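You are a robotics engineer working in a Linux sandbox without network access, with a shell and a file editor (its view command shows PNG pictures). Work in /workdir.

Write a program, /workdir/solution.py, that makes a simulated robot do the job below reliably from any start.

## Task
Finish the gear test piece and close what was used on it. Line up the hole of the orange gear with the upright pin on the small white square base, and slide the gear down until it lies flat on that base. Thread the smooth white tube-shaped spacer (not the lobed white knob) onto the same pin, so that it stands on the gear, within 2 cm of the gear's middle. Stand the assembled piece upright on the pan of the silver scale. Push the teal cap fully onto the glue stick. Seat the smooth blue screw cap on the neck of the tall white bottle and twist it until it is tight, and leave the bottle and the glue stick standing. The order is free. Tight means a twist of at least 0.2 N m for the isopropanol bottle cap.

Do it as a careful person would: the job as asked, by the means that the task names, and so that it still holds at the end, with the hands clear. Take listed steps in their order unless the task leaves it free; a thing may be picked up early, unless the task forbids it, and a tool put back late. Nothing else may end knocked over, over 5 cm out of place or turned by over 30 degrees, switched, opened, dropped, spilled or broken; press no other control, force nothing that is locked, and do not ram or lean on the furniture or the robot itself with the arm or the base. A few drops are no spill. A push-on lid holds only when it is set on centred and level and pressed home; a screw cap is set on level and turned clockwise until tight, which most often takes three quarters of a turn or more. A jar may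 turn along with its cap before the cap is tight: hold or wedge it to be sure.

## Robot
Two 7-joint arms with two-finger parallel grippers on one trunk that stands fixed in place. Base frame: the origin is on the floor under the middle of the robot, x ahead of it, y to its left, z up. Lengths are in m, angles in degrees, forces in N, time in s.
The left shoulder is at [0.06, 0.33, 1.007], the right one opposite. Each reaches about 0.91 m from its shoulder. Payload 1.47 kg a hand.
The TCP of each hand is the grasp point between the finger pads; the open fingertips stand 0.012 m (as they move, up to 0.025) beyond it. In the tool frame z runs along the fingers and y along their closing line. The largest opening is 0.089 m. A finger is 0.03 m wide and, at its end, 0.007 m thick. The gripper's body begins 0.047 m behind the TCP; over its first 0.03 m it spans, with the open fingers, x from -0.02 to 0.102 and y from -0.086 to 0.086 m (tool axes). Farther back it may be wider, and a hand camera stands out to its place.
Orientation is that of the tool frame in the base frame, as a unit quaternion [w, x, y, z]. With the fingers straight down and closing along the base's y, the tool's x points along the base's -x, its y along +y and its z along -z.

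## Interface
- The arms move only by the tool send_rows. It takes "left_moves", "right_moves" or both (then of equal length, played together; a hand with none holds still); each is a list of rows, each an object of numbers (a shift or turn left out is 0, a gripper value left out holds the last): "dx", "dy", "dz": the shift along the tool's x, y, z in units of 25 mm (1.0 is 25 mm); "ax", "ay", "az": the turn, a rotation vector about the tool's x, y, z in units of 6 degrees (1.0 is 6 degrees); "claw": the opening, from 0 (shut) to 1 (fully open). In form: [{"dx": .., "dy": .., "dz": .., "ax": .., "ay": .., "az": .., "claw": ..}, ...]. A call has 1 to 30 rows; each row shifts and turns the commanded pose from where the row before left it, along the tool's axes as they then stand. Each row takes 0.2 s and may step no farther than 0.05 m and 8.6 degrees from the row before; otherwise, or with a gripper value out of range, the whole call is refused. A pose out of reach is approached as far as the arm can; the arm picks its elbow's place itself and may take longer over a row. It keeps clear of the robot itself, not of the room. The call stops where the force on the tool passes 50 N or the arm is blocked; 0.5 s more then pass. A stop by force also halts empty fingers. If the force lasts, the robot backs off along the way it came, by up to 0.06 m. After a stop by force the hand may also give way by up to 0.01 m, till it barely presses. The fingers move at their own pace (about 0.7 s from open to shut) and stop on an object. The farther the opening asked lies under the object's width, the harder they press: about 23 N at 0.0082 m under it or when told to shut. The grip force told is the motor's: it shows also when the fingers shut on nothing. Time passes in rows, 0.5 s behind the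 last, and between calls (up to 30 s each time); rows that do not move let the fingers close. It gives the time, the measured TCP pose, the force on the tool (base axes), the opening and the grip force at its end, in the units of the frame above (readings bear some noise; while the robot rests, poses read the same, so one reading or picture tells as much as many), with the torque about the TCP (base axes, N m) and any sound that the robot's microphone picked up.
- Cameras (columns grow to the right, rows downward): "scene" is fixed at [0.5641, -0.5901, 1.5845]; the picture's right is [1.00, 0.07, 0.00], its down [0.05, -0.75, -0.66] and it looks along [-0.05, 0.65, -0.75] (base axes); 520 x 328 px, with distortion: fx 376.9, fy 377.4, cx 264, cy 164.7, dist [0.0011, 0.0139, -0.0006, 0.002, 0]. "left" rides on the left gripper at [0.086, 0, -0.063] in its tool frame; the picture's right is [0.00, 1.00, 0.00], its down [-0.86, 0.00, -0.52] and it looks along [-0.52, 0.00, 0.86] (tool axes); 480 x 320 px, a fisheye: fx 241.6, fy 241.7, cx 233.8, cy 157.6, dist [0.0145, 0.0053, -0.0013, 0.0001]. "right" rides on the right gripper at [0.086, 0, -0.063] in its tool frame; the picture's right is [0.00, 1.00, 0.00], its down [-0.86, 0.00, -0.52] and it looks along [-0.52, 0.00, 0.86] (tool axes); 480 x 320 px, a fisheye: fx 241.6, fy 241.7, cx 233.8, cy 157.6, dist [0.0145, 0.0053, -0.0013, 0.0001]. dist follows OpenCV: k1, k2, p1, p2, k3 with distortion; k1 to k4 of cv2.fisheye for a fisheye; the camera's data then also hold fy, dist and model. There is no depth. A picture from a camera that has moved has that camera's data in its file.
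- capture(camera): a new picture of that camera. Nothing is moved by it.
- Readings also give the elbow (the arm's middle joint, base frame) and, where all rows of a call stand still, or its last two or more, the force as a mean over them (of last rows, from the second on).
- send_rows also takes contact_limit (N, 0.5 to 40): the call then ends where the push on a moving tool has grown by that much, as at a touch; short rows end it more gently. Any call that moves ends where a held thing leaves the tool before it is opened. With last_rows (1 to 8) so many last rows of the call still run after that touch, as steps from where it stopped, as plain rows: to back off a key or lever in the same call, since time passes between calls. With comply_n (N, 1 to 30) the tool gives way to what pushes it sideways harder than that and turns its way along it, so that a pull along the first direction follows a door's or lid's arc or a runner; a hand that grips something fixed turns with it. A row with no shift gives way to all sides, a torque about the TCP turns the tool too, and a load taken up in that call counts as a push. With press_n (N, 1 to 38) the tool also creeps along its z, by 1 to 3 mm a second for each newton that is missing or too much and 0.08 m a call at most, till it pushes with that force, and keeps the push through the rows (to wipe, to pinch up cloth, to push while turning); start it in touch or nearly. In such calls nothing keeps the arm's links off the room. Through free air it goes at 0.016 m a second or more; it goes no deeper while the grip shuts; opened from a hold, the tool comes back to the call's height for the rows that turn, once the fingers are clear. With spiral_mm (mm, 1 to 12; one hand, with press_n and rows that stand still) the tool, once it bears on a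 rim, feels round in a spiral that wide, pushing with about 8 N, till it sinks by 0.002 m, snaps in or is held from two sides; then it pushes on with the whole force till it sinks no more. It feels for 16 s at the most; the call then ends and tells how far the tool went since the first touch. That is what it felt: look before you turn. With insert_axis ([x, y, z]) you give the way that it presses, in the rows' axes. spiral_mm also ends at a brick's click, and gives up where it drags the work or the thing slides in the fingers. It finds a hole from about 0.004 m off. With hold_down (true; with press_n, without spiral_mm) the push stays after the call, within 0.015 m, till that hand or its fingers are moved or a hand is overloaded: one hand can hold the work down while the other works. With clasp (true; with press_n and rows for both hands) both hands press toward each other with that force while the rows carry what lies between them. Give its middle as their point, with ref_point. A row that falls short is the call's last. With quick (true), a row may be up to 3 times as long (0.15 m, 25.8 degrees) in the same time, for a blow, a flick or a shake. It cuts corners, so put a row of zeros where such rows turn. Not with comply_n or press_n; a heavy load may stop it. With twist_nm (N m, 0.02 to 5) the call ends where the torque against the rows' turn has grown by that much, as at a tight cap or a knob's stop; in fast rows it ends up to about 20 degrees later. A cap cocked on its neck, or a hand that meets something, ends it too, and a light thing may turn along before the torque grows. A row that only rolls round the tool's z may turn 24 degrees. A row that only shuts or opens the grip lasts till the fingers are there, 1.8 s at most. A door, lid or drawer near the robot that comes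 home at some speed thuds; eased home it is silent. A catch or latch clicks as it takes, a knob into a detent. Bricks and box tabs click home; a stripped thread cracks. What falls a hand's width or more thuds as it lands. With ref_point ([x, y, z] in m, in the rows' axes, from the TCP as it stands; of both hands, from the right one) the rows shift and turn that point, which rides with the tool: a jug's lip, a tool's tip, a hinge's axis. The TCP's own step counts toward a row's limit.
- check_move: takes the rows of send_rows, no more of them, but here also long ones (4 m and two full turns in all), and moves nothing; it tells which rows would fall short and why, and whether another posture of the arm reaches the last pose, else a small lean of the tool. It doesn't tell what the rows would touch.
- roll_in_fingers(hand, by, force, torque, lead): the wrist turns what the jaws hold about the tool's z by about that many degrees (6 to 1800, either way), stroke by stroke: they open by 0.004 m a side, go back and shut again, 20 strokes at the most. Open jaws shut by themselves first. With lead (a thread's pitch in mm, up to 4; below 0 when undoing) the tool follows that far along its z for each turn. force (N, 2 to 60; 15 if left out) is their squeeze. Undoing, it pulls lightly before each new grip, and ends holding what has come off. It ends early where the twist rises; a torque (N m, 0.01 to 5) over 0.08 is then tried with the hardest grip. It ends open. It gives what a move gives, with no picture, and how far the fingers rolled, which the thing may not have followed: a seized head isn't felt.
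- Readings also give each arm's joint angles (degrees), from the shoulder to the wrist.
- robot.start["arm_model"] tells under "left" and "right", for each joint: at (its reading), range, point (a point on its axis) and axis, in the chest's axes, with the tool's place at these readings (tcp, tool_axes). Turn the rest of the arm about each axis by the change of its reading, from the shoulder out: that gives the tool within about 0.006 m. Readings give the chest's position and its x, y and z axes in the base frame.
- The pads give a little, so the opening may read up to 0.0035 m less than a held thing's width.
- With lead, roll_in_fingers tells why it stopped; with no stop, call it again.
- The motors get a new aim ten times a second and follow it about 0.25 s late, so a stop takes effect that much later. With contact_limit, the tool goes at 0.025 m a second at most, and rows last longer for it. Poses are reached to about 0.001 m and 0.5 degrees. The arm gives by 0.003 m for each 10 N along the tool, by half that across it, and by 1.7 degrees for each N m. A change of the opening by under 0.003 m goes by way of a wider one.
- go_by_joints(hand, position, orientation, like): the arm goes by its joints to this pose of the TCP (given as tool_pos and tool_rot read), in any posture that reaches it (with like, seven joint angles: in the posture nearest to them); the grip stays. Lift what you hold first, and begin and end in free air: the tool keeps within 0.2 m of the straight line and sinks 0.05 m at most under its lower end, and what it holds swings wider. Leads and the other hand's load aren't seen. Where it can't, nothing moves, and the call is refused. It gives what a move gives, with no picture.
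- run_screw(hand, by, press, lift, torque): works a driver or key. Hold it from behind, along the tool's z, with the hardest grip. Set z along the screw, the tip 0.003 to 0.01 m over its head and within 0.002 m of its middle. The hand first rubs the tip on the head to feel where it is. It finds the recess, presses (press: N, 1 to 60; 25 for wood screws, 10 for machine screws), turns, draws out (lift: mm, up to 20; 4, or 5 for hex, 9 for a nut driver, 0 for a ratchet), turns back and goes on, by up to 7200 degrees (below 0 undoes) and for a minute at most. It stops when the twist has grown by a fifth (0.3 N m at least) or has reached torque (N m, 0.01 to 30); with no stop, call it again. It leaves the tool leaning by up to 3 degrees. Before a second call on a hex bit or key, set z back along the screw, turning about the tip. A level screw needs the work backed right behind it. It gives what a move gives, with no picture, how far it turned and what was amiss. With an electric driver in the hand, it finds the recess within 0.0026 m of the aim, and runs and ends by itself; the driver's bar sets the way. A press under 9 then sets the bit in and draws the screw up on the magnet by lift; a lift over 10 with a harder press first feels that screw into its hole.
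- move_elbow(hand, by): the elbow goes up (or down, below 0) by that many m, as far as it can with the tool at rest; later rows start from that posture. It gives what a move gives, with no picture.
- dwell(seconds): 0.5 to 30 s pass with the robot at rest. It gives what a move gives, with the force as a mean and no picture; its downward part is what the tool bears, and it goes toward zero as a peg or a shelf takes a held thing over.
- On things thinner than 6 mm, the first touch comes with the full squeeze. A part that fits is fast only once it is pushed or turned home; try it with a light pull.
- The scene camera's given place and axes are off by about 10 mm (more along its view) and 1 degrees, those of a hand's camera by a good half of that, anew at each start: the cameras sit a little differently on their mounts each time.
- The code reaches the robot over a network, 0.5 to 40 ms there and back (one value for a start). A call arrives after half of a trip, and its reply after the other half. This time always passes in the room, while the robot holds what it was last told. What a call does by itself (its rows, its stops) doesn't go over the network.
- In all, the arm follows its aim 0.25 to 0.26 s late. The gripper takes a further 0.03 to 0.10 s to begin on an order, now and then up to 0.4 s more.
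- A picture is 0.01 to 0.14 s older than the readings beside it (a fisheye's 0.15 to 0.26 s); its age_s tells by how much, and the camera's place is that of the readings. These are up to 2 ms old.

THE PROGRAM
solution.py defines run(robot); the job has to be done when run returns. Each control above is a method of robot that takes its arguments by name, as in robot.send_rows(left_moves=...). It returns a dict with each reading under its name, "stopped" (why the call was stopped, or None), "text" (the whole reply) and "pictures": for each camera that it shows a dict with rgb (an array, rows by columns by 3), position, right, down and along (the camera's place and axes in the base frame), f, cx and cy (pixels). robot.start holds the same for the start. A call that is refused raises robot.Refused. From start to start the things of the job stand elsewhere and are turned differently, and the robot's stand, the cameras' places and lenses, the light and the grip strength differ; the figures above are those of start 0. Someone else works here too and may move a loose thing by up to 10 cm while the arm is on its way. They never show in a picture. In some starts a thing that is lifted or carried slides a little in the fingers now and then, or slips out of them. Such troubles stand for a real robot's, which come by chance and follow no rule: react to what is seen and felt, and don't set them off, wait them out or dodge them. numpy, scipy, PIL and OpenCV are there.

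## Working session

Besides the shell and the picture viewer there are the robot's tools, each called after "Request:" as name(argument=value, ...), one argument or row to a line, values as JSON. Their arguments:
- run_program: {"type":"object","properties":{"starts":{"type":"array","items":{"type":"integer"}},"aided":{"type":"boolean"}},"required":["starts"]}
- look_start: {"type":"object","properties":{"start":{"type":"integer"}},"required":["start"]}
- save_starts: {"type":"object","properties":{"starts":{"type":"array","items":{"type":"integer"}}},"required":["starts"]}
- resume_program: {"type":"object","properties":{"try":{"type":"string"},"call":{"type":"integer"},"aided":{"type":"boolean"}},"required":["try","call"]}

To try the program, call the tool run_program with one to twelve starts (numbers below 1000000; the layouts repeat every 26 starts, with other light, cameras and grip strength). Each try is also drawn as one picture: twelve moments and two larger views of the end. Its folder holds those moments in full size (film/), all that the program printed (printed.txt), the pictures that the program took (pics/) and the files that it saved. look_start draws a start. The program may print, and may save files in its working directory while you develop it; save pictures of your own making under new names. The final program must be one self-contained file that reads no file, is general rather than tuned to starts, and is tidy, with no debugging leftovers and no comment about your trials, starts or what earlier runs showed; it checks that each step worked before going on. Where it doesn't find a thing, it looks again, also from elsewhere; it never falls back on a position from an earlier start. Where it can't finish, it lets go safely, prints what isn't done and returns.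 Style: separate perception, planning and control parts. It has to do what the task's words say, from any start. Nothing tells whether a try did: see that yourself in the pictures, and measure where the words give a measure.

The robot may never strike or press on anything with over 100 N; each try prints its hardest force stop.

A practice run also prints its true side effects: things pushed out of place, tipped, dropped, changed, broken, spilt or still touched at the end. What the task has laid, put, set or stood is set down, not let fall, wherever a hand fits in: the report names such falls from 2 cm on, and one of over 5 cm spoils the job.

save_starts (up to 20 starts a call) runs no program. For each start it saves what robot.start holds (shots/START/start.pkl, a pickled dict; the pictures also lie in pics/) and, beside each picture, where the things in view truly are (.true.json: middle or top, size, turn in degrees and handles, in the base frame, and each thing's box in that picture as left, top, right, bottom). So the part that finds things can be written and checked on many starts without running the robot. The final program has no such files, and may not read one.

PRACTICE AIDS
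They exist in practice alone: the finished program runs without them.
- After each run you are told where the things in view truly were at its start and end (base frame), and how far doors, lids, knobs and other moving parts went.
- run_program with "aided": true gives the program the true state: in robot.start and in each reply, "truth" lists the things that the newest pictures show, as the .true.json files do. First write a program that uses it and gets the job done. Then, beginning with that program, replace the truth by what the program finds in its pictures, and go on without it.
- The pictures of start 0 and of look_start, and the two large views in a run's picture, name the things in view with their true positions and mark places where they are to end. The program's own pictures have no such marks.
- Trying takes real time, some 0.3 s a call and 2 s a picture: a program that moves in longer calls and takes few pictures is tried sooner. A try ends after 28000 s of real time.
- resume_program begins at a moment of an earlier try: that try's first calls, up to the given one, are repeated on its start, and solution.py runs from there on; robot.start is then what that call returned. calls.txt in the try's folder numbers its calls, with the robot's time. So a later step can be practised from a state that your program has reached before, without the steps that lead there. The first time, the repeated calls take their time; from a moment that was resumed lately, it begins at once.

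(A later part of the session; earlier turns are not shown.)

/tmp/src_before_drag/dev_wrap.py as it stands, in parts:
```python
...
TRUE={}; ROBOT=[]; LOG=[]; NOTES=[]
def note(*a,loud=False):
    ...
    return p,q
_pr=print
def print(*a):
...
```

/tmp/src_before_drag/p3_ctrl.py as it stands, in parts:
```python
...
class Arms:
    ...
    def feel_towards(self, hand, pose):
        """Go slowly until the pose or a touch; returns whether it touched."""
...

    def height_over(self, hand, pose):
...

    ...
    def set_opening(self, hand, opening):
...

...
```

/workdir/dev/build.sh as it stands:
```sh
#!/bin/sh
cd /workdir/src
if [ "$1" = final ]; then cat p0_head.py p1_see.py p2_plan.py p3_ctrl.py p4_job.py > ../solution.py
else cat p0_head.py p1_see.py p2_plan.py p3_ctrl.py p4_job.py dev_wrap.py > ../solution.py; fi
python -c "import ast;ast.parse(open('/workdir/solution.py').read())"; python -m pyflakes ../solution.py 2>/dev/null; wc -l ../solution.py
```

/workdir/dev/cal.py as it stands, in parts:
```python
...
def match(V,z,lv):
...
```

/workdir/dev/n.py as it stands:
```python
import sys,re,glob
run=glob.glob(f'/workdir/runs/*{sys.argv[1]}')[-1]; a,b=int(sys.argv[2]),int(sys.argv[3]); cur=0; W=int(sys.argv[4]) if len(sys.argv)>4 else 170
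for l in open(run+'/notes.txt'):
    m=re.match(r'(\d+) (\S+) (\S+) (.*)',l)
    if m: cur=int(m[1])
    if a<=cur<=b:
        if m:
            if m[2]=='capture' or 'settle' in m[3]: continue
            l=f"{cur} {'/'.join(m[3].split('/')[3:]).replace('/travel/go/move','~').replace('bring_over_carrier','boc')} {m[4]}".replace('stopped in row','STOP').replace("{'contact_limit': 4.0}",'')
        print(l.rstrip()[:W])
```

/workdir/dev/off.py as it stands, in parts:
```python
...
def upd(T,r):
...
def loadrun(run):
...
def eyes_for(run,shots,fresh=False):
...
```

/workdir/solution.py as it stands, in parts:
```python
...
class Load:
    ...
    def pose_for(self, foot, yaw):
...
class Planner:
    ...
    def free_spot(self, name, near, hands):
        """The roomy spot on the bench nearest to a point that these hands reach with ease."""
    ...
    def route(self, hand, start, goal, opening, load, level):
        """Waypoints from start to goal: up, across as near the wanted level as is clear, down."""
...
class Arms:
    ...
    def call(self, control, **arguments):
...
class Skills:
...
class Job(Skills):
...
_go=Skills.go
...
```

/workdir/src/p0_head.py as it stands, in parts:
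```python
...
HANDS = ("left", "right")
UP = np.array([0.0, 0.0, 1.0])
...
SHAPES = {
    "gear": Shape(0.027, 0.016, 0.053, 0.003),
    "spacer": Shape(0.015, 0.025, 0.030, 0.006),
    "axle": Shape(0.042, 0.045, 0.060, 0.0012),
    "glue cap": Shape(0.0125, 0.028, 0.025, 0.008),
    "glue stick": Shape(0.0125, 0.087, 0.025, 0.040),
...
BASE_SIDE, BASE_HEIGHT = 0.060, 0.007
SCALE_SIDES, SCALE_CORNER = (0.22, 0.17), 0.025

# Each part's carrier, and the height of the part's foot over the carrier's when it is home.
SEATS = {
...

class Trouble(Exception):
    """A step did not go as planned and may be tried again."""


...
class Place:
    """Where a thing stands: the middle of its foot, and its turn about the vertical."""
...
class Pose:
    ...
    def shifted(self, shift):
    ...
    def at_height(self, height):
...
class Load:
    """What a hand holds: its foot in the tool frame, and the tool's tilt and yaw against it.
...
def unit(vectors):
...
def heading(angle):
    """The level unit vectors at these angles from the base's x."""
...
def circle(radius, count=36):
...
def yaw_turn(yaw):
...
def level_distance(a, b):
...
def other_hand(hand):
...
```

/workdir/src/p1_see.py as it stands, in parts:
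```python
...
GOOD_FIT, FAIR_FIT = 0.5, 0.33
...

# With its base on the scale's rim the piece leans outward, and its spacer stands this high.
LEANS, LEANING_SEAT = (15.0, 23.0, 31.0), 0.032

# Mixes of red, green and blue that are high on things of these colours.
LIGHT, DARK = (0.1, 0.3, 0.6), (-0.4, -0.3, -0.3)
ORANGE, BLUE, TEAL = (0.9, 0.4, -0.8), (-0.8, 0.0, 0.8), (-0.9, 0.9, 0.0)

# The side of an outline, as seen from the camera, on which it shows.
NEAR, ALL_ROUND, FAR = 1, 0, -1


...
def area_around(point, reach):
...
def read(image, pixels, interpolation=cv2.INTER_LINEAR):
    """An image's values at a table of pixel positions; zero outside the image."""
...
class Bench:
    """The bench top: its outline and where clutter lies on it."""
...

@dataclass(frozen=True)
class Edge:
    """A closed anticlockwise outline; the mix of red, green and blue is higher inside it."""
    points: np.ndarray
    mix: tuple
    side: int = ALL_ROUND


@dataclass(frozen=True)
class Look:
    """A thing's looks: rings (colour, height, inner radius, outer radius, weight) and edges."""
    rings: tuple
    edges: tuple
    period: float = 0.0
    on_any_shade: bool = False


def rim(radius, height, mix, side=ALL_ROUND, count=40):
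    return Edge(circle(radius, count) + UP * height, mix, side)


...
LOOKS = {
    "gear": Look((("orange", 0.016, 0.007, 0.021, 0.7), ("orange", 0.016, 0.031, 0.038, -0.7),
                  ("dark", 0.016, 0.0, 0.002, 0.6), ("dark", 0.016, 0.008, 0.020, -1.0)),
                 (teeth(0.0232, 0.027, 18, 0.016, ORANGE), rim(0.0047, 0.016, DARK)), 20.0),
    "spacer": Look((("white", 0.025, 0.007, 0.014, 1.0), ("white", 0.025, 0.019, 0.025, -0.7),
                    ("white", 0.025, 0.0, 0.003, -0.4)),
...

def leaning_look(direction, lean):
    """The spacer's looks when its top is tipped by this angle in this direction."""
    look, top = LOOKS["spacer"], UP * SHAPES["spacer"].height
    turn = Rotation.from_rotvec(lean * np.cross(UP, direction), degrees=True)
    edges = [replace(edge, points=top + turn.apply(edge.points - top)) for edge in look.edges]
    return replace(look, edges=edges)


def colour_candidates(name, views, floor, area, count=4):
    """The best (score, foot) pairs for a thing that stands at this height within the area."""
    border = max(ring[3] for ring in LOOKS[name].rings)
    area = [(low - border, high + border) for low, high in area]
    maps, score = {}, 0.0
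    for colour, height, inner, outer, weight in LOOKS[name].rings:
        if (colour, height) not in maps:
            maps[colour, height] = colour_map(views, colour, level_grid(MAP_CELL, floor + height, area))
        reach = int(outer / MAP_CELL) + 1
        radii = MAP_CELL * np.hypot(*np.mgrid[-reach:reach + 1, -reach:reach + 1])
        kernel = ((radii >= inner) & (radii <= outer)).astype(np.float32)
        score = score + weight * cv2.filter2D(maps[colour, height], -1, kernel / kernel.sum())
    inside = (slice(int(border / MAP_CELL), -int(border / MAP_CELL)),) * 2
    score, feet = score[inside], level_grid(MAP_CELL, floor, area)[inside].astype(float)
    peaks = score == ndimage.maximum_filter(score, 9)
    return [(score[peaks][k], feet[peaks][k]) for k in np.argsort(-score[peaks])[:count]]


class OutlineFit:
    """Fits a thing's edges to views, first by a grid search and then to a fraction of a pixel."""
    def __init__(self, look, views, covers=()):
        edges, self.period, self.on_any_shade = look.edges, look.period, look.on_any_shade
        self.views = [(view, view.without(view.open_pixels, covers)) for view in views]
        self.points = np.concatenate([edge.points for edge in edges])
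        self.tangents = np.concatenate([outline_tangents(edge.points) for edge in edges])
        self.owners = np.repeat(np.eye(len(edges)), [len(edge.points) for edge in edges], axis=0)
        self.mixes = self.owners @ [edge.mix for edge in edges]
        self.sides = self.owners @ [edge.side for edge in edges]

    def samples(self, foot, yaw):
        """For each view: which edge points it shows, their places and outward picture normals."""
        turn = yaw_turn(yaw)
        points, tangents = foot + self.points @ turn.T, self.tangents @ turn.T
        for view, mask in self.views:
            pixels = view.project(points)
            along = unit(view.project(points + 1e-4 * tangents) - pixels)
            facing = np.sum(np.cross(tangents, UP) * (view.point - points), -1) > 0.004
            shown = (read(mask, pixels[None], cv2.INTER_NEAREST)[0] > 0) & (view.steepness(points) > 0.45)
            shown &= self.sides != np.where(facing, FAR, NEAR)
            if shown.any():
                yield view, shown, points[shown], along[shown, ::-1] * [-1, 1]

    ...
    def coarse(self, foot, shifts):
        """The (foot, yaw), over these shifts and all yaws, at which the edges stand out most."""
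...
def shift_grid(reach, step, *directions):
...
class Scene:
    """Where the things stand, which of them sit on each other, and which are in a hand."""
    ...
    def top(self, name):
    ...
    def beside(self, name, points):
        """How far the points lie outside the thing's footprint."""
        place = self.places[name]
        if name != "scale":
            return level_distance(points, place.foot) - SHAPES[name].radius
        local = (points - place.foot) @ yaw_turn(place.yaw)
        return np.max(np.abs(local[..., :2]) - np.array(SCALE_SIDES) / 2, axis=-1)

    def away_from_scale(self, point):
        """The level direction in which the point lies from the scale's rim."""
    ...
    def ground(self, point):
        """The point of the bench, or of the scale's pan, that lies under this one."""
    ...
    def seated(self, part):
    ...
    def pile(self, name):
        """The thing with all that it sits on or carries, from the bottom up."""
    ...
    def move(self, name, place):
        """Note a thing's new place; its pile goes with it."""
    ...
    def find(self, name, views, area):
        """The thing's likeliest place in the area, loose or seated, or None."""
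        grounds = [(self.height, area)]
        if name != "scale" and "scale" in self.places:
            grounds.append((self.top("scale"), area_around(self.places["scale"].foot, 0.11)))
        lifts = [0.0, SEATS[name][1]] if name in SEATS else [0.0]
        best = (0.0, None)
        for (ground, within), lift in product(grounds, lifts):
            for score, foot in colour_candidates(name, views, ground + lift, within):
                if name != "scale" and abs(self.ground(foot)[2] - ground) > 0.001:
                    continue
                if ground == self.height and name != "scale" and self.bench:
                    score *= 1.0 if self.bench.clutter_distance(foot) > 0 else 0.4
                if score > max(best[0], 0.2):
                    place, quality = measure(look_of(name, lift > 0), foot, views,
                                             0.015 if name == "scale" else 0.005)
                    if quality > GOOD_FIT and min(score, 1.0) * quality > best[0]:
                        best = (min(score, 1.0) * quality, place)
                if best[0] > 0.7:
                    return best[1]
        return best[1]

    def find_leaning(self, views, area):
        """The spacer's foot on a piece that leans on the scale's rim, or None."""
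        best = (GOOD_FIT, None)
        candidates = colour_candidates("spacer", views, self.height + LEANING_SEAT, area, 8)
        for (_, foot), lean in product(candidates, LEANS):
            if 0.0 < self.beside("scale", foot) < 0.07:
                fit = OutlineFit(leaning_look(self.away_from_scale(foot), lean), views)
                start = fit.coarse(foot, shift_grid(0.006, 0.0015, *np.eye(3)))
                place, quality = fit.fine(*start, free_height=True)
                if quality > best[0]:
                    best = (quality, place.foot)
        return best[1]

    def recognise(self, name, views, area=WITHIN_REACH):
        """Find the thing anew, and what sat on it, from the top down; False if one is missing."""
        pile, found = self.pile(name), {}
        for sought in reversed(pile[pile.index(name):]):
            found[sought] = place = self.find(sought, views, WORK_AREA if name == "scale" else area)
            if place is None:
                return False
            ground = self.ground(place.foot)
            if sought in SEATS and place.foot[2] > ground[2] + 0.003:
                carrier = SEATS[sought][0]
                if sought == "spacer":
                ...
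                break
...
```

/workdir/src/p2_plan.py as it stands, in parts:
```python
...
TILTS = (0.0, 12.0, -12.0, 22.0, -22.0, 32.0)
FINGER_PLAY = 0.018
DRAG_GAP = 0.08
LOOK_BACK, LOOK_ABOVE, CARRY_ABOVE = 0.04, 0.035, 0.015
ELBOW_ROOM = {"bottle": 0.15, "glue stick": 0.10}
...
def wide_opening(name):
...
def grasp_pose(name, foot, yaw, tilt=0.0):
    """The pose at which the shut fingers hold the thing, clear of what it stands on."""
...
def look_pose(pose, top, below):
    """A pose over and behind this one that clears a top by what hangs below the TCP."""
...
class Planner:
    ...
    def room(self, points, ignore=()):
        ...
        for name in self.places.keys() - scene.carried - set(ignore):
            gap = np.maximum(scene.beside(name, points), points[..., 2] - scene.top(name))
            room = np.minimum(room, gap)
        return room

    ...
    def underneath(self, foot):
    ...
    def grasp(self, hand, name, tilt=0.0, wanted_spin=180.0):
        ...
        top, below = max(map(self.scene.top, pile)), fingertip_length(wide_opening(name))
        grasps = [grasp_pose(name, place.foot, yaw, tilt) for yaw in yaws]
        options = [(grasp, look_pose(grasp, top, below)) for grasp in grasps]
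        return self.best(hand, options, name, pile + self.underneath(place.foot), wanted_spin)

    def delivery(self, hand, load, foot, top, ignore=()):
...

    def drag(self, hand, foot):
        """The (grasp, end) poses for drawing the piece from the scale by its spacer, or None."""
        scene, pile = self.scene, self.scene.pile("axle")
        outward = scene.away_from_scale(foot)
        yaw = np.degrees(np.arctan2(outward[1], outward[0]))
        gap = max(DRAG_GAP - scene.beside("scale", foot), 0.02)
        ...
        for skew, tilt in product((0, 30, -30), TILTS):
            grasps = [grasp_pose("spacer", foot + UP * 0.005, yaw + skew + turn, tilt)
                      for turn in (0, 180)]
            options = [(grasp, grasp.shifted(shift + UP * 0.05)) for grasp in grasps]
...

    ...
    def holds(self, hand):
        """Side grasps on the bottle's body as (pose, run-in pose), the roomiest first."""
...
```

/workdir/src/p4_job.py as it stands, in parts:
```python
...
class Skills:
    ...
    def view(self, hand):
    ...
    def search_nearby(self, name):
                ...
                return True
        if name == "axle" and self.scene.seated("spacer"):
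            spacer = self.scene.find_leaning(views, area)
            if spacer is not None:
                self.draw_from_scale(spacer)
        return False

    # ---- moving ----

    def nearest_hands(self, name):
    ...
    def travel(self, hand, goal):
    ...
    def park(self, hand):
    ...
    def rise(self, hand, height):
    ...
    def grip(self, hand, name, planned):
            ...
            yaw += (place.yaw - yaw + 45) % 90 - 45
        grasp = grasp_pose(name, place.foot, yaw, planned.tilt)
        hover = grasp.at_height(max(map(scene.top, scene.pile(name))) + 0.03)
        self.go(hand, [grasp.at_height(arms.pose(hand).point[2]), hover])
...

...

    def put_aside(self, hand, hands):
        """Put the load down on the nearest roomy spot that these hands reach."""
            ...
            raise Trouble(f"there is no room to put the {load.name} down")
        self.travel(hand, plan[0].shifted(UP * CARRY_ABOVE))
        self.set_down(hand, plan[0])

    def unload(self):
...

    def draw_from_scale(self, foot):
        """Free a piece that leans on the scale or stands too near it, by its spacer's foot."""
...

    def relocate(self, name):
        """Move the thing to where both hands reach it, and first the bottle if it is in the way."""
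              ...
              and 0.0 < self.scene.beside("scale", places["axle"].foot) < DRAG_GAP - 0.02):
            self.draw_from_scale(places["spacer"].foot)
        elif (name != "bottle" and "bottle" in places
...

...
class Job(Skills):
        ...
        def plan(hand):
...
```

```bash
cd /workdir && python - <<'E'
def sub(f,a,b,n=1):
    s=open(f).read(); assert s.count(a)>=1,(f,a); open(f,'w').write(s.replace(a,b,n))
def between(f,a,b,new):
    s=open(f).read(); i=s.index(a); j=s.index(b,i); open(f,'w').write(s[:i]+new+s[j:])
f='src/p0_head.py'
sub(f,'''@dataclass(frozen=True)
class Pose:''','''@dataclass(frozen=True)
class Askew:
    """The spacer out of its upright stand: its middle, and whither and how far its top leans."""
    middle: np.ndarray
    yaw: float
    lean: float


@dataclass(frozen=True)
class Pose:''')
sub(f,'SCALE_SIDES, SCALE_CORNER = (0.22, 0.17), 0.025\n','SCALE_SIDES, SCALE_CORNER = (0.22, 0.17), 0.025\nRECTANGLES = {"axle": (BASE_SIDE, BASE_SIDE), "scale": SCALE_SIDES}\n')
f='src/p1_see.py'
between(f,'\n# With its base on the scale','\n# Mixes of red','')
sub(f,'''# The side of an outline, as seen from the camera, on which it shows.
NEAR, ALL_ROUND, FAR = 1, 0, -1
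''','''# An outline shows where the camera sees one of its faces: the wall's outer or inner side
# (1 or -1), or the upper or lower end (1 or -1).
ALL_ROUND, NEAR, FAR, UPPER_HOLE, LOWER_HOLE = (1, 1), (1, -1), (-1, 0), (0, 1), (0, -1)
''')
sub(f,'    side: int = ALL_ROUND\n','    faces: tuple = ALL_ROUND\n')
sub(f,'''def rim(radius, height, mix, side=ALL_ROUND, count=40):
    return Edge(circle(radius, count) + UP * height, mix, side)''','''def rim(radius, height, mix, faces=ALL_ROUND, count=40):
    return Edge(circle(radius, count) + UP * height, mix, faces)''')
sub(f,'    on_any_shade: bool = False\n','    on_any_shade: bool = False\n    lean: float = 0.0\n')
between(f,'def leaning_look','def colour_candidates','''def askew_look(lean):
    """The spacer about its middle, with its top tipped by this angle."""
    half = SHAPES["spacer"].height / 2
    edges = (rim(0.015, half, LIGHT), rim(0.0058, half, DARK, UPPER_HOLE, 20),
             rim(0.015, -half, LIGHT, NEAR), rim(0.0058, -half, DARK, LOWER_HOLE, 20))
    rings = ((("grey", 0.0, 0.0, 0.011, 1.0), ("grey", 0.0, 0.025, 0.031, -0.6)) if lean == LYING
             else [(colour, half, *rest) for colour, _, *rest in LOOKS["spacer"].rings])
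    return Look(rings, edges, {0.0: 0.0, LYING: 180.0}.get(lean, 360.0), True, lean)


''')
sub(f,'def colour_candidates(name, views','def colour_candidates(look, views')
sub(f,'for ring in LOOKS[name].rings)','for ring in look.rings)')
sub(f,'weight in LOOKS[name].rings:','weight in look.rings:')
sub(f,'colour_candidates(name, views, ground + lift','colour_candidates(LOOKS[name], views, ground + lift')
sub(f,'''        self.sides = self.owners @ [edge.side for edge in edges]
''','''        self.faces = self.owners @ [edge.faces for edge in edges]
        self.lean = Rotation.from_euler("y", look.lean, degrees=True).as_matrix()
''')
sub(f,'''        turn = yaw_turn(yaw)
        points, tangents = foot + self.points @ turn.T, self.tangents @ turn.T
''','''        turn = yaw_turn(yaw) @ self.lean
        points, tangents = foot + self.points @ turn.T, self.tangents @ turn.T
        walls = np.cross(tangents, turn[:, 2])
''')
between(f,'            facing = np.sum(np.cross(tangents, UP)','            if shown.any():','''            sights = unit(view.point - points)
            facing = np.column_stack([np.sum(walls * sights, -1), sights @ turn[:, 2]])
            shown = read(mask, pixels[None], cv2.INTER_NEAREST)[0] > 0
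            shown &= (sights[:, 2] > 0.45) & np.any(self.faces * facing > (0.025, 0.3), -1)
''')
sub(f,'''        if name != "scale":
            return level_distance(points, place.foot) - SHAPES[name].radius
        local = (points - place.foot) @ yaw_turn(place.yaw)
        return np.max(np.abs(local[..., :2]) - np.array(SCALE_SIDES) / 2, axis=-1)
''','''        if name not in RECTANGLES:
            return level_distance(points, place.foot) - SHAPES[name].radius
        local = (points - place.foot) @ yaw_turn(place.yaw)
        return np.max(np.abs(local[..., :2]) - np.array(RECTANGLES[name]) / 2, axis=-1)

    def distance(self, name, points):
        """How far the points lie from the thing; the pin counts as wide as the spacer."""
        foot, beside = self.places[name].foot, self.beside(name, points)
        above = points[..., 2] - self.top(name)
        if name != "axle":
            return np.maximum(beside, above)
        return np.minimum(np.maximum(beside, points[..., 2] - foot[2] - BASE_HEIGHT),
                          np.maximum(level_distance(points, foot) - SHAPES["spacer"].radius, above))
''')
between(f,'    def find_leaning','    def recognise','''    def find_askew(self, views, area, attitudes):
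        """The spacer in one of these attitudes, each a lean and a height of its middle, or None."""
        best, shifts = (GOOD_FIT, None), shift_grid(0.008, 0.002, *np.eye(3)[:2])
        for lean, height in attitudes:
            look = askew_look(lean)
            fit = OutlineFit(look, views)
            for _, middle in colour_candidates(look, views, self.height + height, area, 5):
                place, quality = fit.fine(*fit.coarse(middle, shifts), free_height=True)
                if quality > best[0]:
                    best = (quality, Askew(place.foot, place.yaw, lean))
        return best[1]

''')
sub('src/p0_head.py','''class Trouble''','''# How the spacer may come to rest after a slip, as its lean and the height of its middle:
# loose, or on the pin while the piece leans on the scale's rim.
LYING = 90.0
LOOSE_ATTITUDES = ((LYING, 0.015), (15.0, 0.016), (30.0, 0.018), (45.0, 0.0195), (0.0, 0.0355))
PINNED_ATTITUDES = ((15.0, 0.043), (23.0, 0.046), (31.0, 0.048))


class Trouble''')
sub('src/p0_head.py','''}


# How the spacer''','''}

# How the spacer''')
f='src/p2_plan.py'
sub(f,'''            gap = np.maximum(scene.beside(name, points), points[..., 2] - scene.top(name))
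            room = np.minimum(room, gap)
''','''            room = np.minimum(room, scene.distance(name, points))
''')
sub(f,'''        grasps = [grasp_pose(name, place.foot, yaw, tilt) for yaw in yaws]
        options = [(grasp, look_pose(grasp, top, below)) for grasp in grasps]
        return self.best(hand, options, name, pile + self.underneath(place.foot), wanted_spin)
''','''        for lift in (0.0, HIGH_GRIP) if name == "spacer" else (0.0,):
            grasps = [grasp_pose(name, place.foot + UP * lift, yaw, tilt) for yaw in yaws]
            options = [(grasp, look_pose(grasp, top, below)) for grasp in grasps]
            if plan := self.best(hand, options, name, pile + self.underneath(place.foot), wanted_spin):
                return plan
        return None

    def righting(self, hand, spacer):
        """A grasp on a spacer that leans or lies, and the load that it makes, or None.

        A lying one is taken at one end, which the tool's tilt then turns upward. Let go within
        45 degrees of upright, it rocks onto its foot.
        """
        lying, ignore = spacer.lean == LYING, ["spacer", *self.underneath(spacer.middle)]
        foot = spacer.middle - UP * (0.015 if lying else 0.0125 - HIGH_GRIP)
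        skews = (0,) if lying else (0, 30, -30, 60, -60, 90)
        for skew, tilt in product(skews, (-22.0, -12.0, 0.0) if lying else TILTS):
            grasps = [grasp_pose("spacer", foot - 0.01 * lying * heading(yaw), yaw, tilt)
                      for yaw in (spacer.yaw + skew, spacer.yaw + skew + 180)]
            options = [(grasp, grasp.shifted(UP * 0.05)) for grasp in grasps]
            if plan := self.best(hand, options, "spacer", ignore):
                upright = replace(plan[0], tilt=RIGHTING_TILT if lying else tilt)
                held = (spacer.middle - plan[0].point) @ plan[0].axes - 0.016 * UP @ upright.axes
                return plan[0], Load("spacer", held, upright.tilt)
        return None
''')
sub(f,'DRAG_GAP = 0.08\n','HIGH_GRIP, RIGHTING_TILT, DRAG_GAP = 0.007, 58.0, 0.08\n')
sub(f,'    def drag(self, hand, foot):','    def drag(self, hand, middle):')
sub(f,'''        outward = scene.away_from_scale(foot)
''','''        foot = middle - UP * (0.0125 - HIGH_GRIP)
        outward = scene.away_from_scale(foot)
''')
sub(f,'''grasp_pose("spacer", foot + UP * 0.005, yaw + skew + turn, tilt)
                      for turn in (0, 180)]''','''grasp_pose("spacer", foot, yaw + skew + turn, tilt) for turn in (0, 180)]''')
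f='src/p4_job.py'
between(f,'        if name == "axle" and self.scene.seated("spacer"):\n            spacer =','        return False\n\n    # ---- moving','''        if "spacer" in self.scene.pile(name):
            pinned = self.scene.seated("spacer")
            spacer = self.scene.find_askew(views, area, PINNED_ATTITUDES if pinned else LOOSE_ATTITUDES)
            if spacer and pinned:
                self.draw_from_scale(spacer.middle)
            elif spacer:
                self.stand_up(spacer)
''')
sub(f,'''        grasp = grasp_pose(name, place.foot, yaw, planned.tilt)
''','''        grasp = grasp_pose(name, place.foot, yaw, planned.tilt).at_height(planned.point[2])
''')
between(f,'    def draw_from_scale','    def relocate','''    def pinch_spacer(self, plan):
        """Take the spacer with the nearest hand that has a plan; returns the hand and its plan."""
        arms = self.arms
        self.unload()
        plans = {hand: plan(hand) for hand in self.nearest_hands("spacer")}
        hand = next((hand for hand in plans if plans[hand]), None)
        if not hand:
            raise Trouble("no hand can get at the spacer")
        grasp = plans[hand][0]
        self.park(other_hand(hand))
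        arms.set_opening(hand, wide_opening("spacer"))
        self.travel(hand, grasp.shifted(UP * 0.05))
        if not arms.feel_towards(hand, grasp) or arms.height_over(hand, grasp) < 0.005:
            arms.set_opening(hand, 0.0)
        if not arms.holds(hand, SHAPES["spacer"].grip_width):
            arms.set_opening(hand, wide_opening("spacer"))
            raise Trouble("the fingers missed the spacer")
        return hand, plans[hand]

    def stand_up(self, spacer):
        """Set a spacer that leans or lies upright on a free spot."""
        self.scene.places["spacer"] = Place(spacer.middle - UP * SHAPES["spacer"].height / 2)
        hand, (grasp, load) = self.pinch_spacer(partial(self.planner.righting, spacer=spacer))
        self.loads[hand], self.scene.carried = load, {"spacer"}
        self.put_aside(hand, HANDS, 0.04)
        raise Trouble("the spacer had to be stood up")

    def draw_from_scale(self, middle):
        """Free a piece that leans on the scale or stands too near it, by the spacer at this point."""
        self.doubtful.add("axle")
        self.scene.move("axle", Place(self.scene.ground(middle)))
        hand, (grasp, end) = self.pinch_spacer(partial(self.planner.drag, middle=middle))
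        self.arms.feel_towards(hand, end)
        self.arms.set_opening(hand, wide_opening("spacer"))
        self.rise(hand, grasp.point[2] + 0.05)
        raise Trouble("the piece had to be drawn away from the scale")

''')
sub(f,'self.draw_from_scale(places["spacer"].foot)','self.draw_from_scale(places["spacer"].foot + UP * SHAPES["spacer"].height / 2)')
sub(f,'def put_aside(self, hand, hands):','def put_aside(self, hand, hands, above=CARRY_ABOVE):')
sub(f,'self.travel(hand, plan[0].shifted(UP * CARRY_ABOVE))','self.travel(hand, plan[0].shifted(UP * above))')
sub('src/dev_wrap.py','''_pr=print''','''_fa=Scene.find_askew
def _fa2(s,v,a,at):
    r=_fa(s,v,a,at); t=TRUE.get('spacer')
    note('askew',r and ((r.middle*1e3).round(),round(r.yaw),r.lean),t and (t['centre'],t.get('tilt')),loud=True); return r
Scene.find_askew=_fa2
_pr=print''')
E
cat > dev/t9.py <<'E'
from off import *
run='020_start206'; shots=loadrun(run); e,V=eyes_for(run,shots)
sc=Scene(e.height)
for n in sorted(SHAPES,key=lambda n:n!='scale'): print(sc.recognise(n,V),end=' ')
sc.bench=Bench(sc,V)
S=[s for s in shots if 117<=s[0]<=126]; W=[e.view(*s[1:4]) for s in S]
_f=OutlineFit.fine
def fine(s,*a,**k):
    p,q=_f(s,*a,**k)
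    if k and q>.3: print(p.foot*1e3,round(p.yaw),round(q,2))
    return p,q
OutlineFit.fine=fine
for at in PINNED_ATTITUDES,LOOSE_ATTITUDES:
    t=time.time(); f=sc.find_askew(W,area_around(np.array([.667,-.07]),.2),at); print(f,time.time()-t)
E
cd dev; OMP_NUM_THREADS=1 python t9.py
```

```text
True True True True True True True True [663.45 -30.13 804.83] 88 0.86
[ 839.91 -277.16  806.56] 369 0.33
[663.63 -31.45 805.55] 89 0.88
[ 836.85 -274.57  810.61] 374 0.3
[ 669.82 -260.06  806.25] 277 0.3
[664.48 -32.54 806.64] 97 0.68
[ 672.76 -255.26  807.1 ] 274 0.41
Askew(middle=array([ 0.66, -0.03,  0.81]), yaw=np.float64(89.42791187312292), lean=23.0) 1.8017377853393555
[ 655.04 -284.29  770.6 ] -1 0.37
[750.52  94.91 780.39] 174 0.47
[645.8  -26.09 775.54] 380 0.31
[ 657.23 -279.46  775.69] 51 0.37
[846.85 128.8  781.51] 89 0.34
[750.95  92.51 782.1 ] 292 0.34
[ 658.   -276.08  778.92] 44 0.31
[846.57 125.02 780.55] 89 0.4
[751.64  94.78 781.57] 283 0.35
[ 658.24 -280.89  777.4 ] 249 0.37
[860.76 112.4  778.95] 17 0.49
[753.52  85.92 774.69] 20 0.33
[667.9  -44.52 778.95] 123 0.39
[660.6  -26.15 798.46] 0 0.4
[749.37  90.28 787.39] 0 0.37
None 2.379403829574585
```

```bash
cd /workdir; cat > /tmp/inj2.py <<'E'

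# ---- development only: let the spacer go in awkward places, to practise the recovery
ATTEMPTS=16; _go=Skills.go; _n=[]
def _go2(self,hand,route):
    load=self.loads[hand]
    if load and load.name=='spacer' and len(route)>2 and len(_n)<4 and _sys._getframe(2).f_code.co_name=='approach':
        _n.append(1); rng=np.random.default_rng(int(self.start['pictures']['left']['rgb'].sum())+len(_n))
        _go(self,hand,route); goal=route[-1]; axle=self.scene.places['axle'].foot
        if len(_n)==1:
            spot=self.planner.free_spot('spacer',axle,HANDS); p=replace(goal,point=spot+UP*.045,tilt=62.,yaw=goal.yaw+rng.uniform(-50,50))
            _n.extend([0]*9); self.travel(hand,p); del _n[1:]
        else:
            p=load.pose_for(axle+rng.uniform(.022,.052)*heading(rng.uniform(0,360))+UP*.05,goal.yaw); _go(self,hand,[p.at_height(goal.point[2]),p])
        self.arms.set_opening(hand,.05); self.arms.call('dwell',seconds=2); self.view(hand); t=TRUE['spacer']
        note('DROP',((t['centre']-axle)*1e3).round(),t.get('tilt'),loud=True); raise Trouble('-')
    _go(self,hand,route)
Skills.go=_go2
_att=Job.attempt
Job.attempt=lambda s,step,things: _att(s,step,things) if 'spacer' in things else True
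E
dev/build.sh; cat /tmp/inj2.py >> solution.py
```

```text
1802 ../solution.py
```

Request:
run_program(
  starts=[1023,1024,1025,1026],
  aided=true,
)

```text
start 1023: the program ran to its end; ended at 176 s after 123 calls; force stops 1, the hardest at 57 N; side effects: none; picture: runs/025_start1023/film.png
truly, at the start (base frame, m): printed gear middle [0.476, 0.055, 0.768], turned 52.0 degrees; test axle foot top [0.577, -0.087, 0.767], turned -180.0 degrees; printed spacer middle [0.444, -0.098, 0.772], turned 84.0 degrees; printed test axle middle [0.577, -0.087, 0.782], turned -180.0 degrees; kitchen scale pan top [0.758, -0.1, 0.778], turned -90.0 degrees; glue stick middle [0.356, 0.316, 0.803], turned 117.0 degrees; isopropanol bottle middle [0.421, -0.222, 0.851], turned 130.0 degrees; glue stick cap middle [0.45, 0.28, 0.774], turned -90.0 degrees; isopropanol bottle cap middle [0.5, -0.2, 0.768], turned -90.0 degrees; sponge middle [0.65, 0.19, 0.776]
truly, at the end (base frame, m): printed gear middle [0.738, -0.101, 0.794], turned 107.0 degrees; test axle foot top [0.738, -0.1, 0.785], turned -160.0 degrees; printed spacer middle [0.739, -0.1, 0.814], turned 177.0 degrees; printed test axle middle [0.738, -0.1, 0.8], turned -160.0 degrees; kitchen scale pan top [0.758, -0.1, 0.778], turned -90.0 degrees; glue stick middle [0.356, 0.316, 0.803], turned 117.0 degrees; isopropanol bottle middle [0.423, -0.231, 0.851], turned 134.0 degrees; glue stick cap middle [0.45, 0.28, 0.774], turned -90.0 degrees
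truly, parts that move: kitchen scale tare button slides from 0 (shut) to 2 (open) mm: -0 at the start, -0 to -0 on the way, -0 at the end; top pedestal drawer slides from 0 (shut) to 455 (open) mm: 0 at the start, 0 to 0 on the way, 0 at the end
80 Trouble: the move was stopped: stopped in row 29 (right hand): the force on the tool passed its limit at 57 N 
83 in hand spacer later [-2.43 -0.15  1.05] true [-0.92 -0.57  0.15]

start 1024: the program ran to its end; ended at 460 s after 271 calls; force stops 0; side effects: none; picture: runs/025_start1024/film.png
truly, at the start (base frame, m): printed gear middle [0.466, -0.018, 0.768], turned -25.0 degrees; test axle foot top [0.572, 0.039, 0.767], turned 95.0 degrees; printed spacer middle [0.403, 0.17, 0.772], turned -49.0 degrees; printed test axle middle [0.572, 0.039, 0.782], turned 95.0 degrees; kitchen scale pan top [0.758, -0.1, 0.778], turned -90.0 degrees; glue stick middle [0.528, 0.274, 0.803], turned 171.0 degrees; isopropanol bottle middle [0.495, -0.309, 0.851], turned 74.0 degrees; isopropanol bottle cap middle [0.5, -0.2, 0.768], turned -90.0 degrees; glue stick cap middle [0.45, 0.28, 0.774], turned -90.0 degrees; sponge middle [0.65, 0.19, 0.776]; kitchen scale tare button middle [0.654, -0.155, 0.779], slid to -0.0 (shut 0.0, open 0.002)
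truly, at the end (base frame, m): printed gear middle [0.571, 0.038, 0.776], turned -53.0 degrees; test axle foot top [0.572, 0.039, 0.767], turned 95.0 degrees; printed spacer middle [0.578, 0.108, 0.772], turned 95.0 degrees; printed test axle middle [0.572, 0.039, 0.782], turned 95.0 degrees; kitchen scale pan top [0.758, -0.1, 0.778], turned -90.0 degrees; glue stick middle [0.528, 0.274, 0.803], turned 171.0 degrees; isopropanol bottle middle [0.495, -0.309, 0.851], turned 74.0 degrees
truly, parts that move: kitchen scale tare button slides from 0 (shut) to 2 (open) mm: -0 at the start, -0 to -0 on the way, -0 at the end
86 DROP [10. 68. 14.] 90
86 Trouble: -
97 askew (array([582., 107., 773.]), 14, 90.0) ([0.581, 0.107, 0.774], 90)
109 Trouble: the spacer had to be stood up
134 DROP [-45. -19.  12.] 180
134 Trouble: -
177 DROP [-20.  43.  12.] 180
177 Trouble: -
206 DROP [34. 50. 14.] 90
206 Trouble: -
216 askew (array([607.,  89., 774.]), 66, 90.0) ([0.606, 0.089, 0.774], 90)
228 Trouble: the spacer had to be stood up
237 Trouble: the left hand fell short of its aim
238 Trouble: the left hand fell short of its aim
239 Trouble: the left hand fell short of its aim
248 Trouble: the left hand fell short of its aim
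249 Trouble: the left hand fell short of its aim
250 Trouble: the left hand fell short of its aim
259 Trouble: the left hand fell short of its aim
260 Trouble: the left hand fell short of its aim
261 Trouble: the left hand fell short of its aim
270 Trouble: the left hand fell short of its aim
270 Not done: the test piece, assembled and on the scale

start 1025: the program ran to its end; ended at 3811 s after 2830 calls; force stops 0; side effects: bin spacer white tipped; bin spacer white on the floor; bin spacer white was dropped, not set down; picture: runs/025_start1025/film.png
truly, at the start (base frame, m): printed gear middle [0.525, 0.127, 0.768], turned 131.0 degrees; test axle foot top [0.394, 0.179, 0.767], turned -61.0 degrees; printed spacer middle [0.376, -0.154, 0.772], turned 91.0 degrees; printed test axle middle [0.394, 0.179, 0.782], turned -61.0 degrees; kitchen scale pan top [0.758, -0.05, 0.778], turned -90.0 degrees; glue stick middle [0.575, 0.388, 0.803], turned 87.0 degrees; isopropanol bottle middle [0.561, -0.014, 0.851], turned -143.0 degrees; isopropanol bottle cap middle [0.5, -0.15, 0.768], turned -90.0 degrees; glue stick cap middle [0.45, 0.33, 0.774], turned -90.0 degrees; kitchen scale tare button middle [0.654, -0.105, 0.779], slid to -0.0 (shut 0.0, open 0.002)
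truly, at the end (base frame, m): printed gear middle [0.394, 0.179, 0.776], turned 137.0 degrees; test axle foot top [0.394, 0.179, 0.767], turned -61.0 degrees; printed test axle middle [0.394, 0.179, 0.782], turned -61.0 degrees; kitchen scale pan top [0.758, -0.05, 0.778], turned -90.0 degrees; glue stick middle [0.575, 0.388, 0.803], turned 87.0 degrees; isopropanol bottle middle [0.561, -0.014, 0.851], turned -143.0 degrees; glue stick cap middle [0.45, 0.33, 0.774], turned -90.0 degrees
truly, parts that move: kitchen scale tare button slides from 0 (shut) to 2 (open) mm: -0 at the start, -0 to -0 on the way, -0 at the end; filament dryer key slides from 0 (shut) to 3 (open) mm: -0 at the start, -0 to -0 on the way, -0 at the end
1737 askew None ([0.526, 0.747, 0.014], 90)
1776 measure spacer 1 q 0.19 [ 659.1 -176.8  760.3] [0.4  2.21]
1786 askew None ([0.526, 0.747, 0.014], 90)
1825 measure spacer 1 q 0.17 [ 658.9 -176.9  760.3] [0.01 1.97]
1835 askew None ([0.526, 0.747, 0.014], 90)
1874 measure spacer 1 q 0.15 [ 662.3 -177.8  760.3] [3.48 1.15]
1884 askew None ([0.526, 0.747, 0.014], 90)
1920 Trouble: the spacer is not where it was seen
1944 askew None ([0.526, 0.747, 0.014], 90)
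1985 measure spacer 1 q 0.17 [ 659.5 -176.9  760.3] [0.52 2.25]
1994 askew None ([0.526, 0.747, 0.014], 90)
2033 measure spacer 1 q 0.16 [ 659.2 -176.7  760.3] [0.41 2.2 ]
2043 askew None ([0.526, 0.747, 0.014], 90)
2082 measure spacer 1 q 0.18 [ 662.5 -182.1  760.3] [ 3.77 -3.17]
2092 askew None ([0.526, 0.747, 0.014], 90)
2131 measure spacer 1 q 0.12 [ 662.6 -178.   760.3] [3.96 0.95]
2141 askew None ([0.526, 0.747, 0.014], 90)
2177 Trouble: the spacer is not where it was seen
2182 measure spacer 1 q 0.19 [ 659.1 -176.8  760.3] [0.24 2.08]
2191 askew None ([0.526, 0.747, 0.014], 90)
2230 measure spacer 1 q 0.17 [ 662.  -181.9  760.3] [ 3.14 -2.91]
2240 askew None ([0.526, 0.747, 0.014], 90)
2279 measure spacer 1 q 0.20 [ 659.3 -176.6  760.3] [0.37 2.33]
2289 askew None ([0.526, 0.747, 0.014], 90)
2328 measure spacer 1 q 0.14 [ 662.8 -179.   760.3] [4.04 0.11]
2338 askew None ([0.526, 0.747, 0.014], 90)
2374 Trouble: the spacer is not where it was seen
2379 measure spacer 1 q 0.16 [ 658.9 -176.9  760.3] [0.12 2.09]
2388 askew None ([0.526, 0.747, 0.014], 90)
2427 measure spacer 1 q 0.16 [ 662.7 -181.1  760.3] [ 3.86 -1.99]
2437 askew None ([0.526, 0.747, 0.014], 90)
2476 measure spacer 1 q 0.17 [ 659.2 -176.6  760.3] [0.23 2.4 ]
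2486 askew None ([0.526, 0.747, 0.014], 90)
2525 measure spacer 1 q 0.16 [ 658.9 -176.9  760.3] [0.18 1.99]
2535 askew None ([0.526, 0.747, 0.014], 90)
2571 Trouble: the spacer is not where it was seen
2595 askew None ([0.526, 0.747, 0.014], 90)
2636 measure spacer 1 q 0.19 [ 659.6 -176.8  760.3] [0.61 2.08]
2645 askew None ([0.526, 0.747, 0.014], 90)
2684 measure spacer 1 q 0.16 [ 662.6 -182.1  760.3] [ 3.73 -3.29]
2694 askew None ([0.526, 0.747, 0.014], 90)
2733 measure spacer 1 q 0.17 [ 659.4 -176.8  760.3] [0.59 2.07]
2743 askew None ([0.526, 0.747, 0.014], 90)
2782 measure spacer 1 q 0.15 [ 662.3 -177.7  760.3] [3.62 1.21]
2792 askew None ([0.526, 0.747, 0.014], 90)
2828 Trouble: the spacer is not where it was seen
2828 Not done: the test piece, assembled and on the scale

start 1026: the program ran to its end; ended at 579 s after 386 calls; force stops 0; side effects: none; picture: runs/025_start1026/film.png
truly, at the start (base frame, m): printed gear middle [0.409, 0.099, 0.768], turned -30.0 degrees; test axle foot top [0.537, 0.051, 0.767], turned 148.0 degrees; printed spacer middle [0.43, -0.047, 0.772], turned -50.0 degrees; printed test axle middle [0.537, 0.051, 0.782], turned 148.0 degrees; kitchen scale pan top [0.758, -0.05, 0.778], turned -90.0 degrees; glue stick middle [0.49, 0.249, 0.803], turned 175.0 degrees; isopropanol bottle middle [0.468, -0.273, 0.851], turned -134.0 degrees; isopropanol bottle cap middle [0.5, -0.15, 0.768], turned -90.0 degrees; glue stick cap middle [0.45, 0.33, 0.774], turned -90.0 degrees
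truly, at the end (base frame, m): printed gear middle [0.74, -0.052, 0.794], turned -62.0 degrees; test axle foot top [0.74, -0.051, 0.785], turned 110.0 degrees; printed spacer middle [0.738, -0.051, 0.814], turned 164.0 degrees; printed test axle middle [0.74, -0.051, 0.8], turned 110.0 degrees; kitchen scale pan top [0.758, -0.05, 0.778], turned -90.0 degrees; glue stick middle [0.49, 0.249, 0.803], turned 175.0 degrees; isopropanol bottle middle [0.468, -0.273, 0.851], turned -134.0 degrees; glue stick cap middle [0.45, 0.33, 0.774], turned -90.0 degrees
truly, parts that move: kitchen scale tare button slides from 0 (shut) to 2 (open) mm: -0 at the start, -0 to -0 on the way, -0 at the end; filament dryer key slides from 0 (shut) to 3 (open) mm: -0 at the start, -0 to -0 on the way, -0 at the end
88 DROP [-62. -74.  12.] 180
88 Trouble: -
115 DROP [-46.  -2.  17.] 157
115 Trouble: -
128 measure spacer 1 q 0.15 [641.7 -37.1 778.3] [8.49 5.82]
137 measure spacer 1 q 0.44 [483.7  53.  760.3] [ 3.1  -0.73]
147 measure spacer 1 q 0.14 [631.7 -45.9 778.3] [ 0.75 -3.88]
160 measure spacer 1 q 0.17 [ 662.5 -181.7  760.3] [ 2.36 -1.75]
169 askew None ([0.49, 0.05, 0.777], 157)
205 Trouble: the spacer is not where it was seen
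228 askew (array([489.,  52., 777.]), 148, 15.0) ([0.49, 0.05, 0.777], 157)
240 Trouble: the spacer is not where it should be
263 DROP [-38.  38.  12.] 180
263 Trouble: -
289 DROP [-85.  84.  14.] 90
289 Trouble: -
313 askew (array([452., 137., 774.]), 5, 90.0) ([0.452, 0.136, 0.774], 90)
325 Trouble: the spacer had to be stood up
```

```bash
cd /workdir/dev; python n.py 025_start1023 79 80 260; python n.py 025_start1024 222 238 200; cat > t14.py <<'E'
from off import *
import re,collections
# quality of true and false multi-view finds
Tq=collections.defaultdict(list); Fq=collections.defaultdict(list)
for d in sorted(glob.glob('/workdir/runs/01[78]_*')+glob.glob('/workdir/runs/02[0-5]_*')):
    s,log=pickle.load(open(d+'/log.pkl','rb')); T={}; upd(T,s); Ts=[]
    for x in log: upd(T,x[2]); Ts.append(dict(T))
    cur=1
    for l in open(d+'/notes.txt'):
        m=re.match(r'(\d+) ',l)
        if m: cur=int(m[1])
        m=re.match(r'\s+# measure ([a-z ]+) (\d+) q (\S+) \[([^\]]*)\]',l)
        if m and int(m[2])>1 and m[1] in Ts[cur-1]:
            p=np.array(m[4].split(),float)/1e3; e=np.linalg.norm(p-Ts[cur-1][m[1]].foot)
            (Tq if e<.004 else Fq)[m[1],'survey' if int(m[2])>3 else 'near'].append(float(m[3])) if e<.004 or e>.012 else 0
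for k in sorted(Tq): print(k,len(Tq[k]),'true',np.sort(Tq[k])[:5],'med',np.median(Tq[k]),'false',np.sort(Fq[k])[::-1][:6])
E
OMP_NUM_THREADS=1 python t14.py
python - <<'E'
import pickle
for run,cs in(('025_start1024',(216,222,225,226,228,229,232,235,237)),('025_start1023',(80,))):
    s,l=pickle.load(open(f'/workdir/runs/{run}/log.pkl','rb')); h='left' if '24' in run else 'right'
    for c in cs:
        r=l[c-1][2]
        if h+'_elbow' in r: print(c,r[h+'_joint angles'],r[h+'_elbow'],r[h+'_tool_pos'],r[h+'_tool_rot'])
print([j['range'] for j in s['arm_model']['left']['joints']] if 'joints' in s['arm_model']['left'] else s['arm_model']['left'])
E
```

```text
79 boc/approach/travel/_go2/go/move  | r t115.2 [0.5367, -0.0942, 0.8681] F[-0.3, 0.1, -0.4] Tz0.0 w0.0295 j7 19.2
80 boc/approach/travel/_go2/travel/_go2/go/move  | r t121.8 [0.5067, -0.0457, 0.9039] F[0.3, 1.3, 0.6] Tz-0.08 w0.0295 j7 -141.8  STOP 29 (right hand): the force on the tool passed its limit at 57 N (the readings are from after the stop); the commanded pose is
   ! Trouble: the move was stopped: stopped in row 29 (right hand): the force on the tool passed its limit at 57 N (the readings are from after the stop); the commanded pose is now the measured one
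222 search_nearby/stand_up/put_aside/set_down/_go2/go/move  | l t341.9 [0.5637, 0.1203, 0.8046] F[0.7, 0.3, -0.2] Tz-0.01 w0.0297 j7 -30.4
223 search_nearby/stand_up/put_aside/set_down/feel_towards  | l t343.8 [0.5644, 0.1199, 0.7923] F[-0.2, 0.2, 1.0] Tz0.02 w0.0297 j7 -31.5  STOP 7 (left hand): the force on the tool changed by as much 
224 search_nearby/stand_up/put_aside/set_down/release/set_opening  | l t344.8 [0.5644, 0.1199, 0.7922] F[0.8, 0.1, -0.2] Tz-0.04 w0.0473 j7 -31.5
225 search_nearby/stand_up/put_aside/set_down/release/rise  | l t345.9 [0.564, 0.119, 0.8211] F[-0.2, 0.1, -0.2] Tz-0.03 w0.0473 j7 -28.3
226 search_nearby/stand_up/put_aside/set_down/confirm  | l t347.1 [0.5311, 0.1435, 0.8456] F[0.3, -0.5, 0.8] Tz-0.01 w0.0473 j7 -24.0
   # measure spacer 1 q 1.00 [578.4 109.5 759.7] [-1.97 -0.45]
   ! Trouble: the spacer had to be stood up
229 search_nearby/park/travel/_go2/go/move  | l t352.8 [0.3084, 0.5529, 1.1066] F[-0.2, -0.9, -0.1] Tz0.0 w0.0473 j7 112.1
230 search_nearby/travel/_go2/go/move  | r t357.6 [0.6919, -0.1167, 0.9395] F[-0.8, 0.3, 0.6] Tz-0.01 w0.0713 j7 -9.2
233 search_nearby/travel/_go2/go/move  | r t362.2 [0.707, -0.165, 0.9369] F[-0.4, -0.3, 0.2] Tz0.01 w0.0711 j7 62.4
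   # measure scale 2 q 1.00 [ 739.6 -100.5  759.7] [ 4.56 -0.45]
236 search_nearby/park/travel/_go2/go/move  | r t369.0 [0.3102, -0.551, 1.1051] F[0.5, 0.6, 0.0] Tz0.01 w0.0711 j7 -3.7
237 search_nearby/travel/_go2/go/move  | l t373.4 [0.5522, 0.1172, 0.9722] F[0.3, -0.1, -0.8] Tz0.01 w0.0473 j7 169.9
   ! Trouble: the left hand fell short of its aim
238 search_nearby/travel/_go2/go/move  | l t374.3 [0.5526, 0.1161, 0.9718] F[-0.1, -1.1, -0.7] Tz0.01 w0.0473 j7 170.1
   ! Trouble: the left hand fell short of its aim
('axle', 'near') 28 true [0.58 0.79 0.8  0.82 0.88] med 0.94 false [0.4  0.22 0.2  0.15 0.  ]
('axle', 'survey') 69 true [0.8  0.88 0.89 0.91 0.91] med 0.98 false []
('bottle', 'near') 3 true [0.72 0.82 0.85] med 0.82 false []
('bottle', 'survey') 69 true [0.81 0.83 0.84 0.84 0.86] med 0.93 false [0.51 0.33 0.32 0.28 0.26 0.25]
('bottle cap', 'near') 3 true [0.7  0.72 0.72] med 0.72 false [0.48 0.46 0.45 0.23 0.21 0.2 ]
('bottle cap', 'survey') 69 true [0.56 0.56 0.61 0.66 0.67] med 0.86 false [0.52 0.48 0.36 0.33 0.33 0.32]
('gear', 'near') 33 true [0.67 0.71 0.75 0.76 0.76] med 0.89 false [0.26 0.26 0.25 0.25 0.24 0.24]
('gear', 'survey') 69 true [0.82 0.83 0.85 0.85 0.86] med 0.91 false []
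('glue cap', 'survey') 69 true [0.79 0.81 0.88 0.89 0.89] med 0.94 false []
('glue stick', 'survey') 69 true [0.75 0.76 0.8  0.8  0.81] med 0.9 false [0.25 0.23 0.21 0.2 ]
('scale', 'near') 16 true [0.93 0.94 0.97 0.98 0.98] med 0.99 false []
('scale', 'survey') 69 true [0.81 0.84 0.84 0.85 0.85] med 0.94 false []
('spacer', 'near') 42 true [0.84 0.9  0.91 0.93 0.95] med 1.0 false [0.85 0.78 0.7  0.66 0.64 0.62]
('spacer', 'survey') 69 true [0.84 0.84 0.87 0.88 0.94] med 1.0 false [0.86 0.86 0.86 0.86 0.86 0.86]
222 [-26.5, 44.6, 39.5, 142.7, -16.6, -45.7, -30.4] [0.2884, 0.4051, 1.1873] [0.5637, 0.1203, 0.8046] [0.164, 0.823, -0.298, 0.455]
225 [-28.1, 41.8, 41.0, 143.5, -17.8, -44.1, -28.3] [0.2746, 0.4075, 1.1961] [0.564, 0.119, 0.8211] [0.168, 0.82, -0.3, 0.456]
226 [-36.3, 34.0, 44.3, 152.0, -22.9, -44.6, -24.0] [0.2404, 0.4152, 1.2298] [0.5311, 0.1435, 0.8456] [0.168, 0.82, -0.3, 0.457]
229 [-148.5, -23.4, 81.1, 93.3, -156.8, -90.4, 112.1] [0.1793, 0.3172, 1.2805] [0.3084, 0.5529, 1.1066] [-0.001, 1.0, 0.001, 0.001]
237 [-149.0, -58.1, 146.2, 31.8, -151.8, -94.4, 169.9] [0.3038, 0.2145, 1.1248] [0.5522, 0.1172, 0.9722] [0.0, 0.978, -0.208, 0.001]
80 [48.8, 4.5, -25.4, 138.1, 114.6, 38.6, -141.8] [0.1231, -0.2916, 1.294] [0.5067, -0.0457, 0.9039] [-0.255, 0.726, 0.46, 0.443]
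{'at': [70.51, -26.95, -29.44, 118.55, -12.92, 85.45, -135.17], 'range': [[-175.0, 175.0], [-116.0, 118.0], [-175.0, 175.0], [-3.0, 181.0], [-175.0, 175.0], [-95.0, 178.0], [-175.0, 175.0]], 'point': [[0.06, 0.33, 0.0], [0.06, 0.33, 0.0], [0.0157, 0.4552, 0.2612], [0.0536, 0.4254, 0.2819], [0.3122, 0.1927, 0.33], [0.3122, 0.1927, 0.33], [0.366, 0.1391, 0.233]], 'axis': [[0.0, 0.0, -1.0], [0.9427, 0.3336, 0.0], [0.1512, -0.4273, -0.8914], [0.6748, 0.7036, -0.2228], [-0.7068, 0.7029, 0.0794], [0.7052, 0.709, 0.0], [0.0001, -0.0001, 1.0]], 'slides': [False, False, False, False, False, False, False], 'tcp': [0.366, 0.1391, 0.0832], 'tool_axes': [[-1.0, 0.0003, 0.0001], [0.0003, 1.0, 0.0001], [-0.0001, 0.0001, -1.0]]}
```

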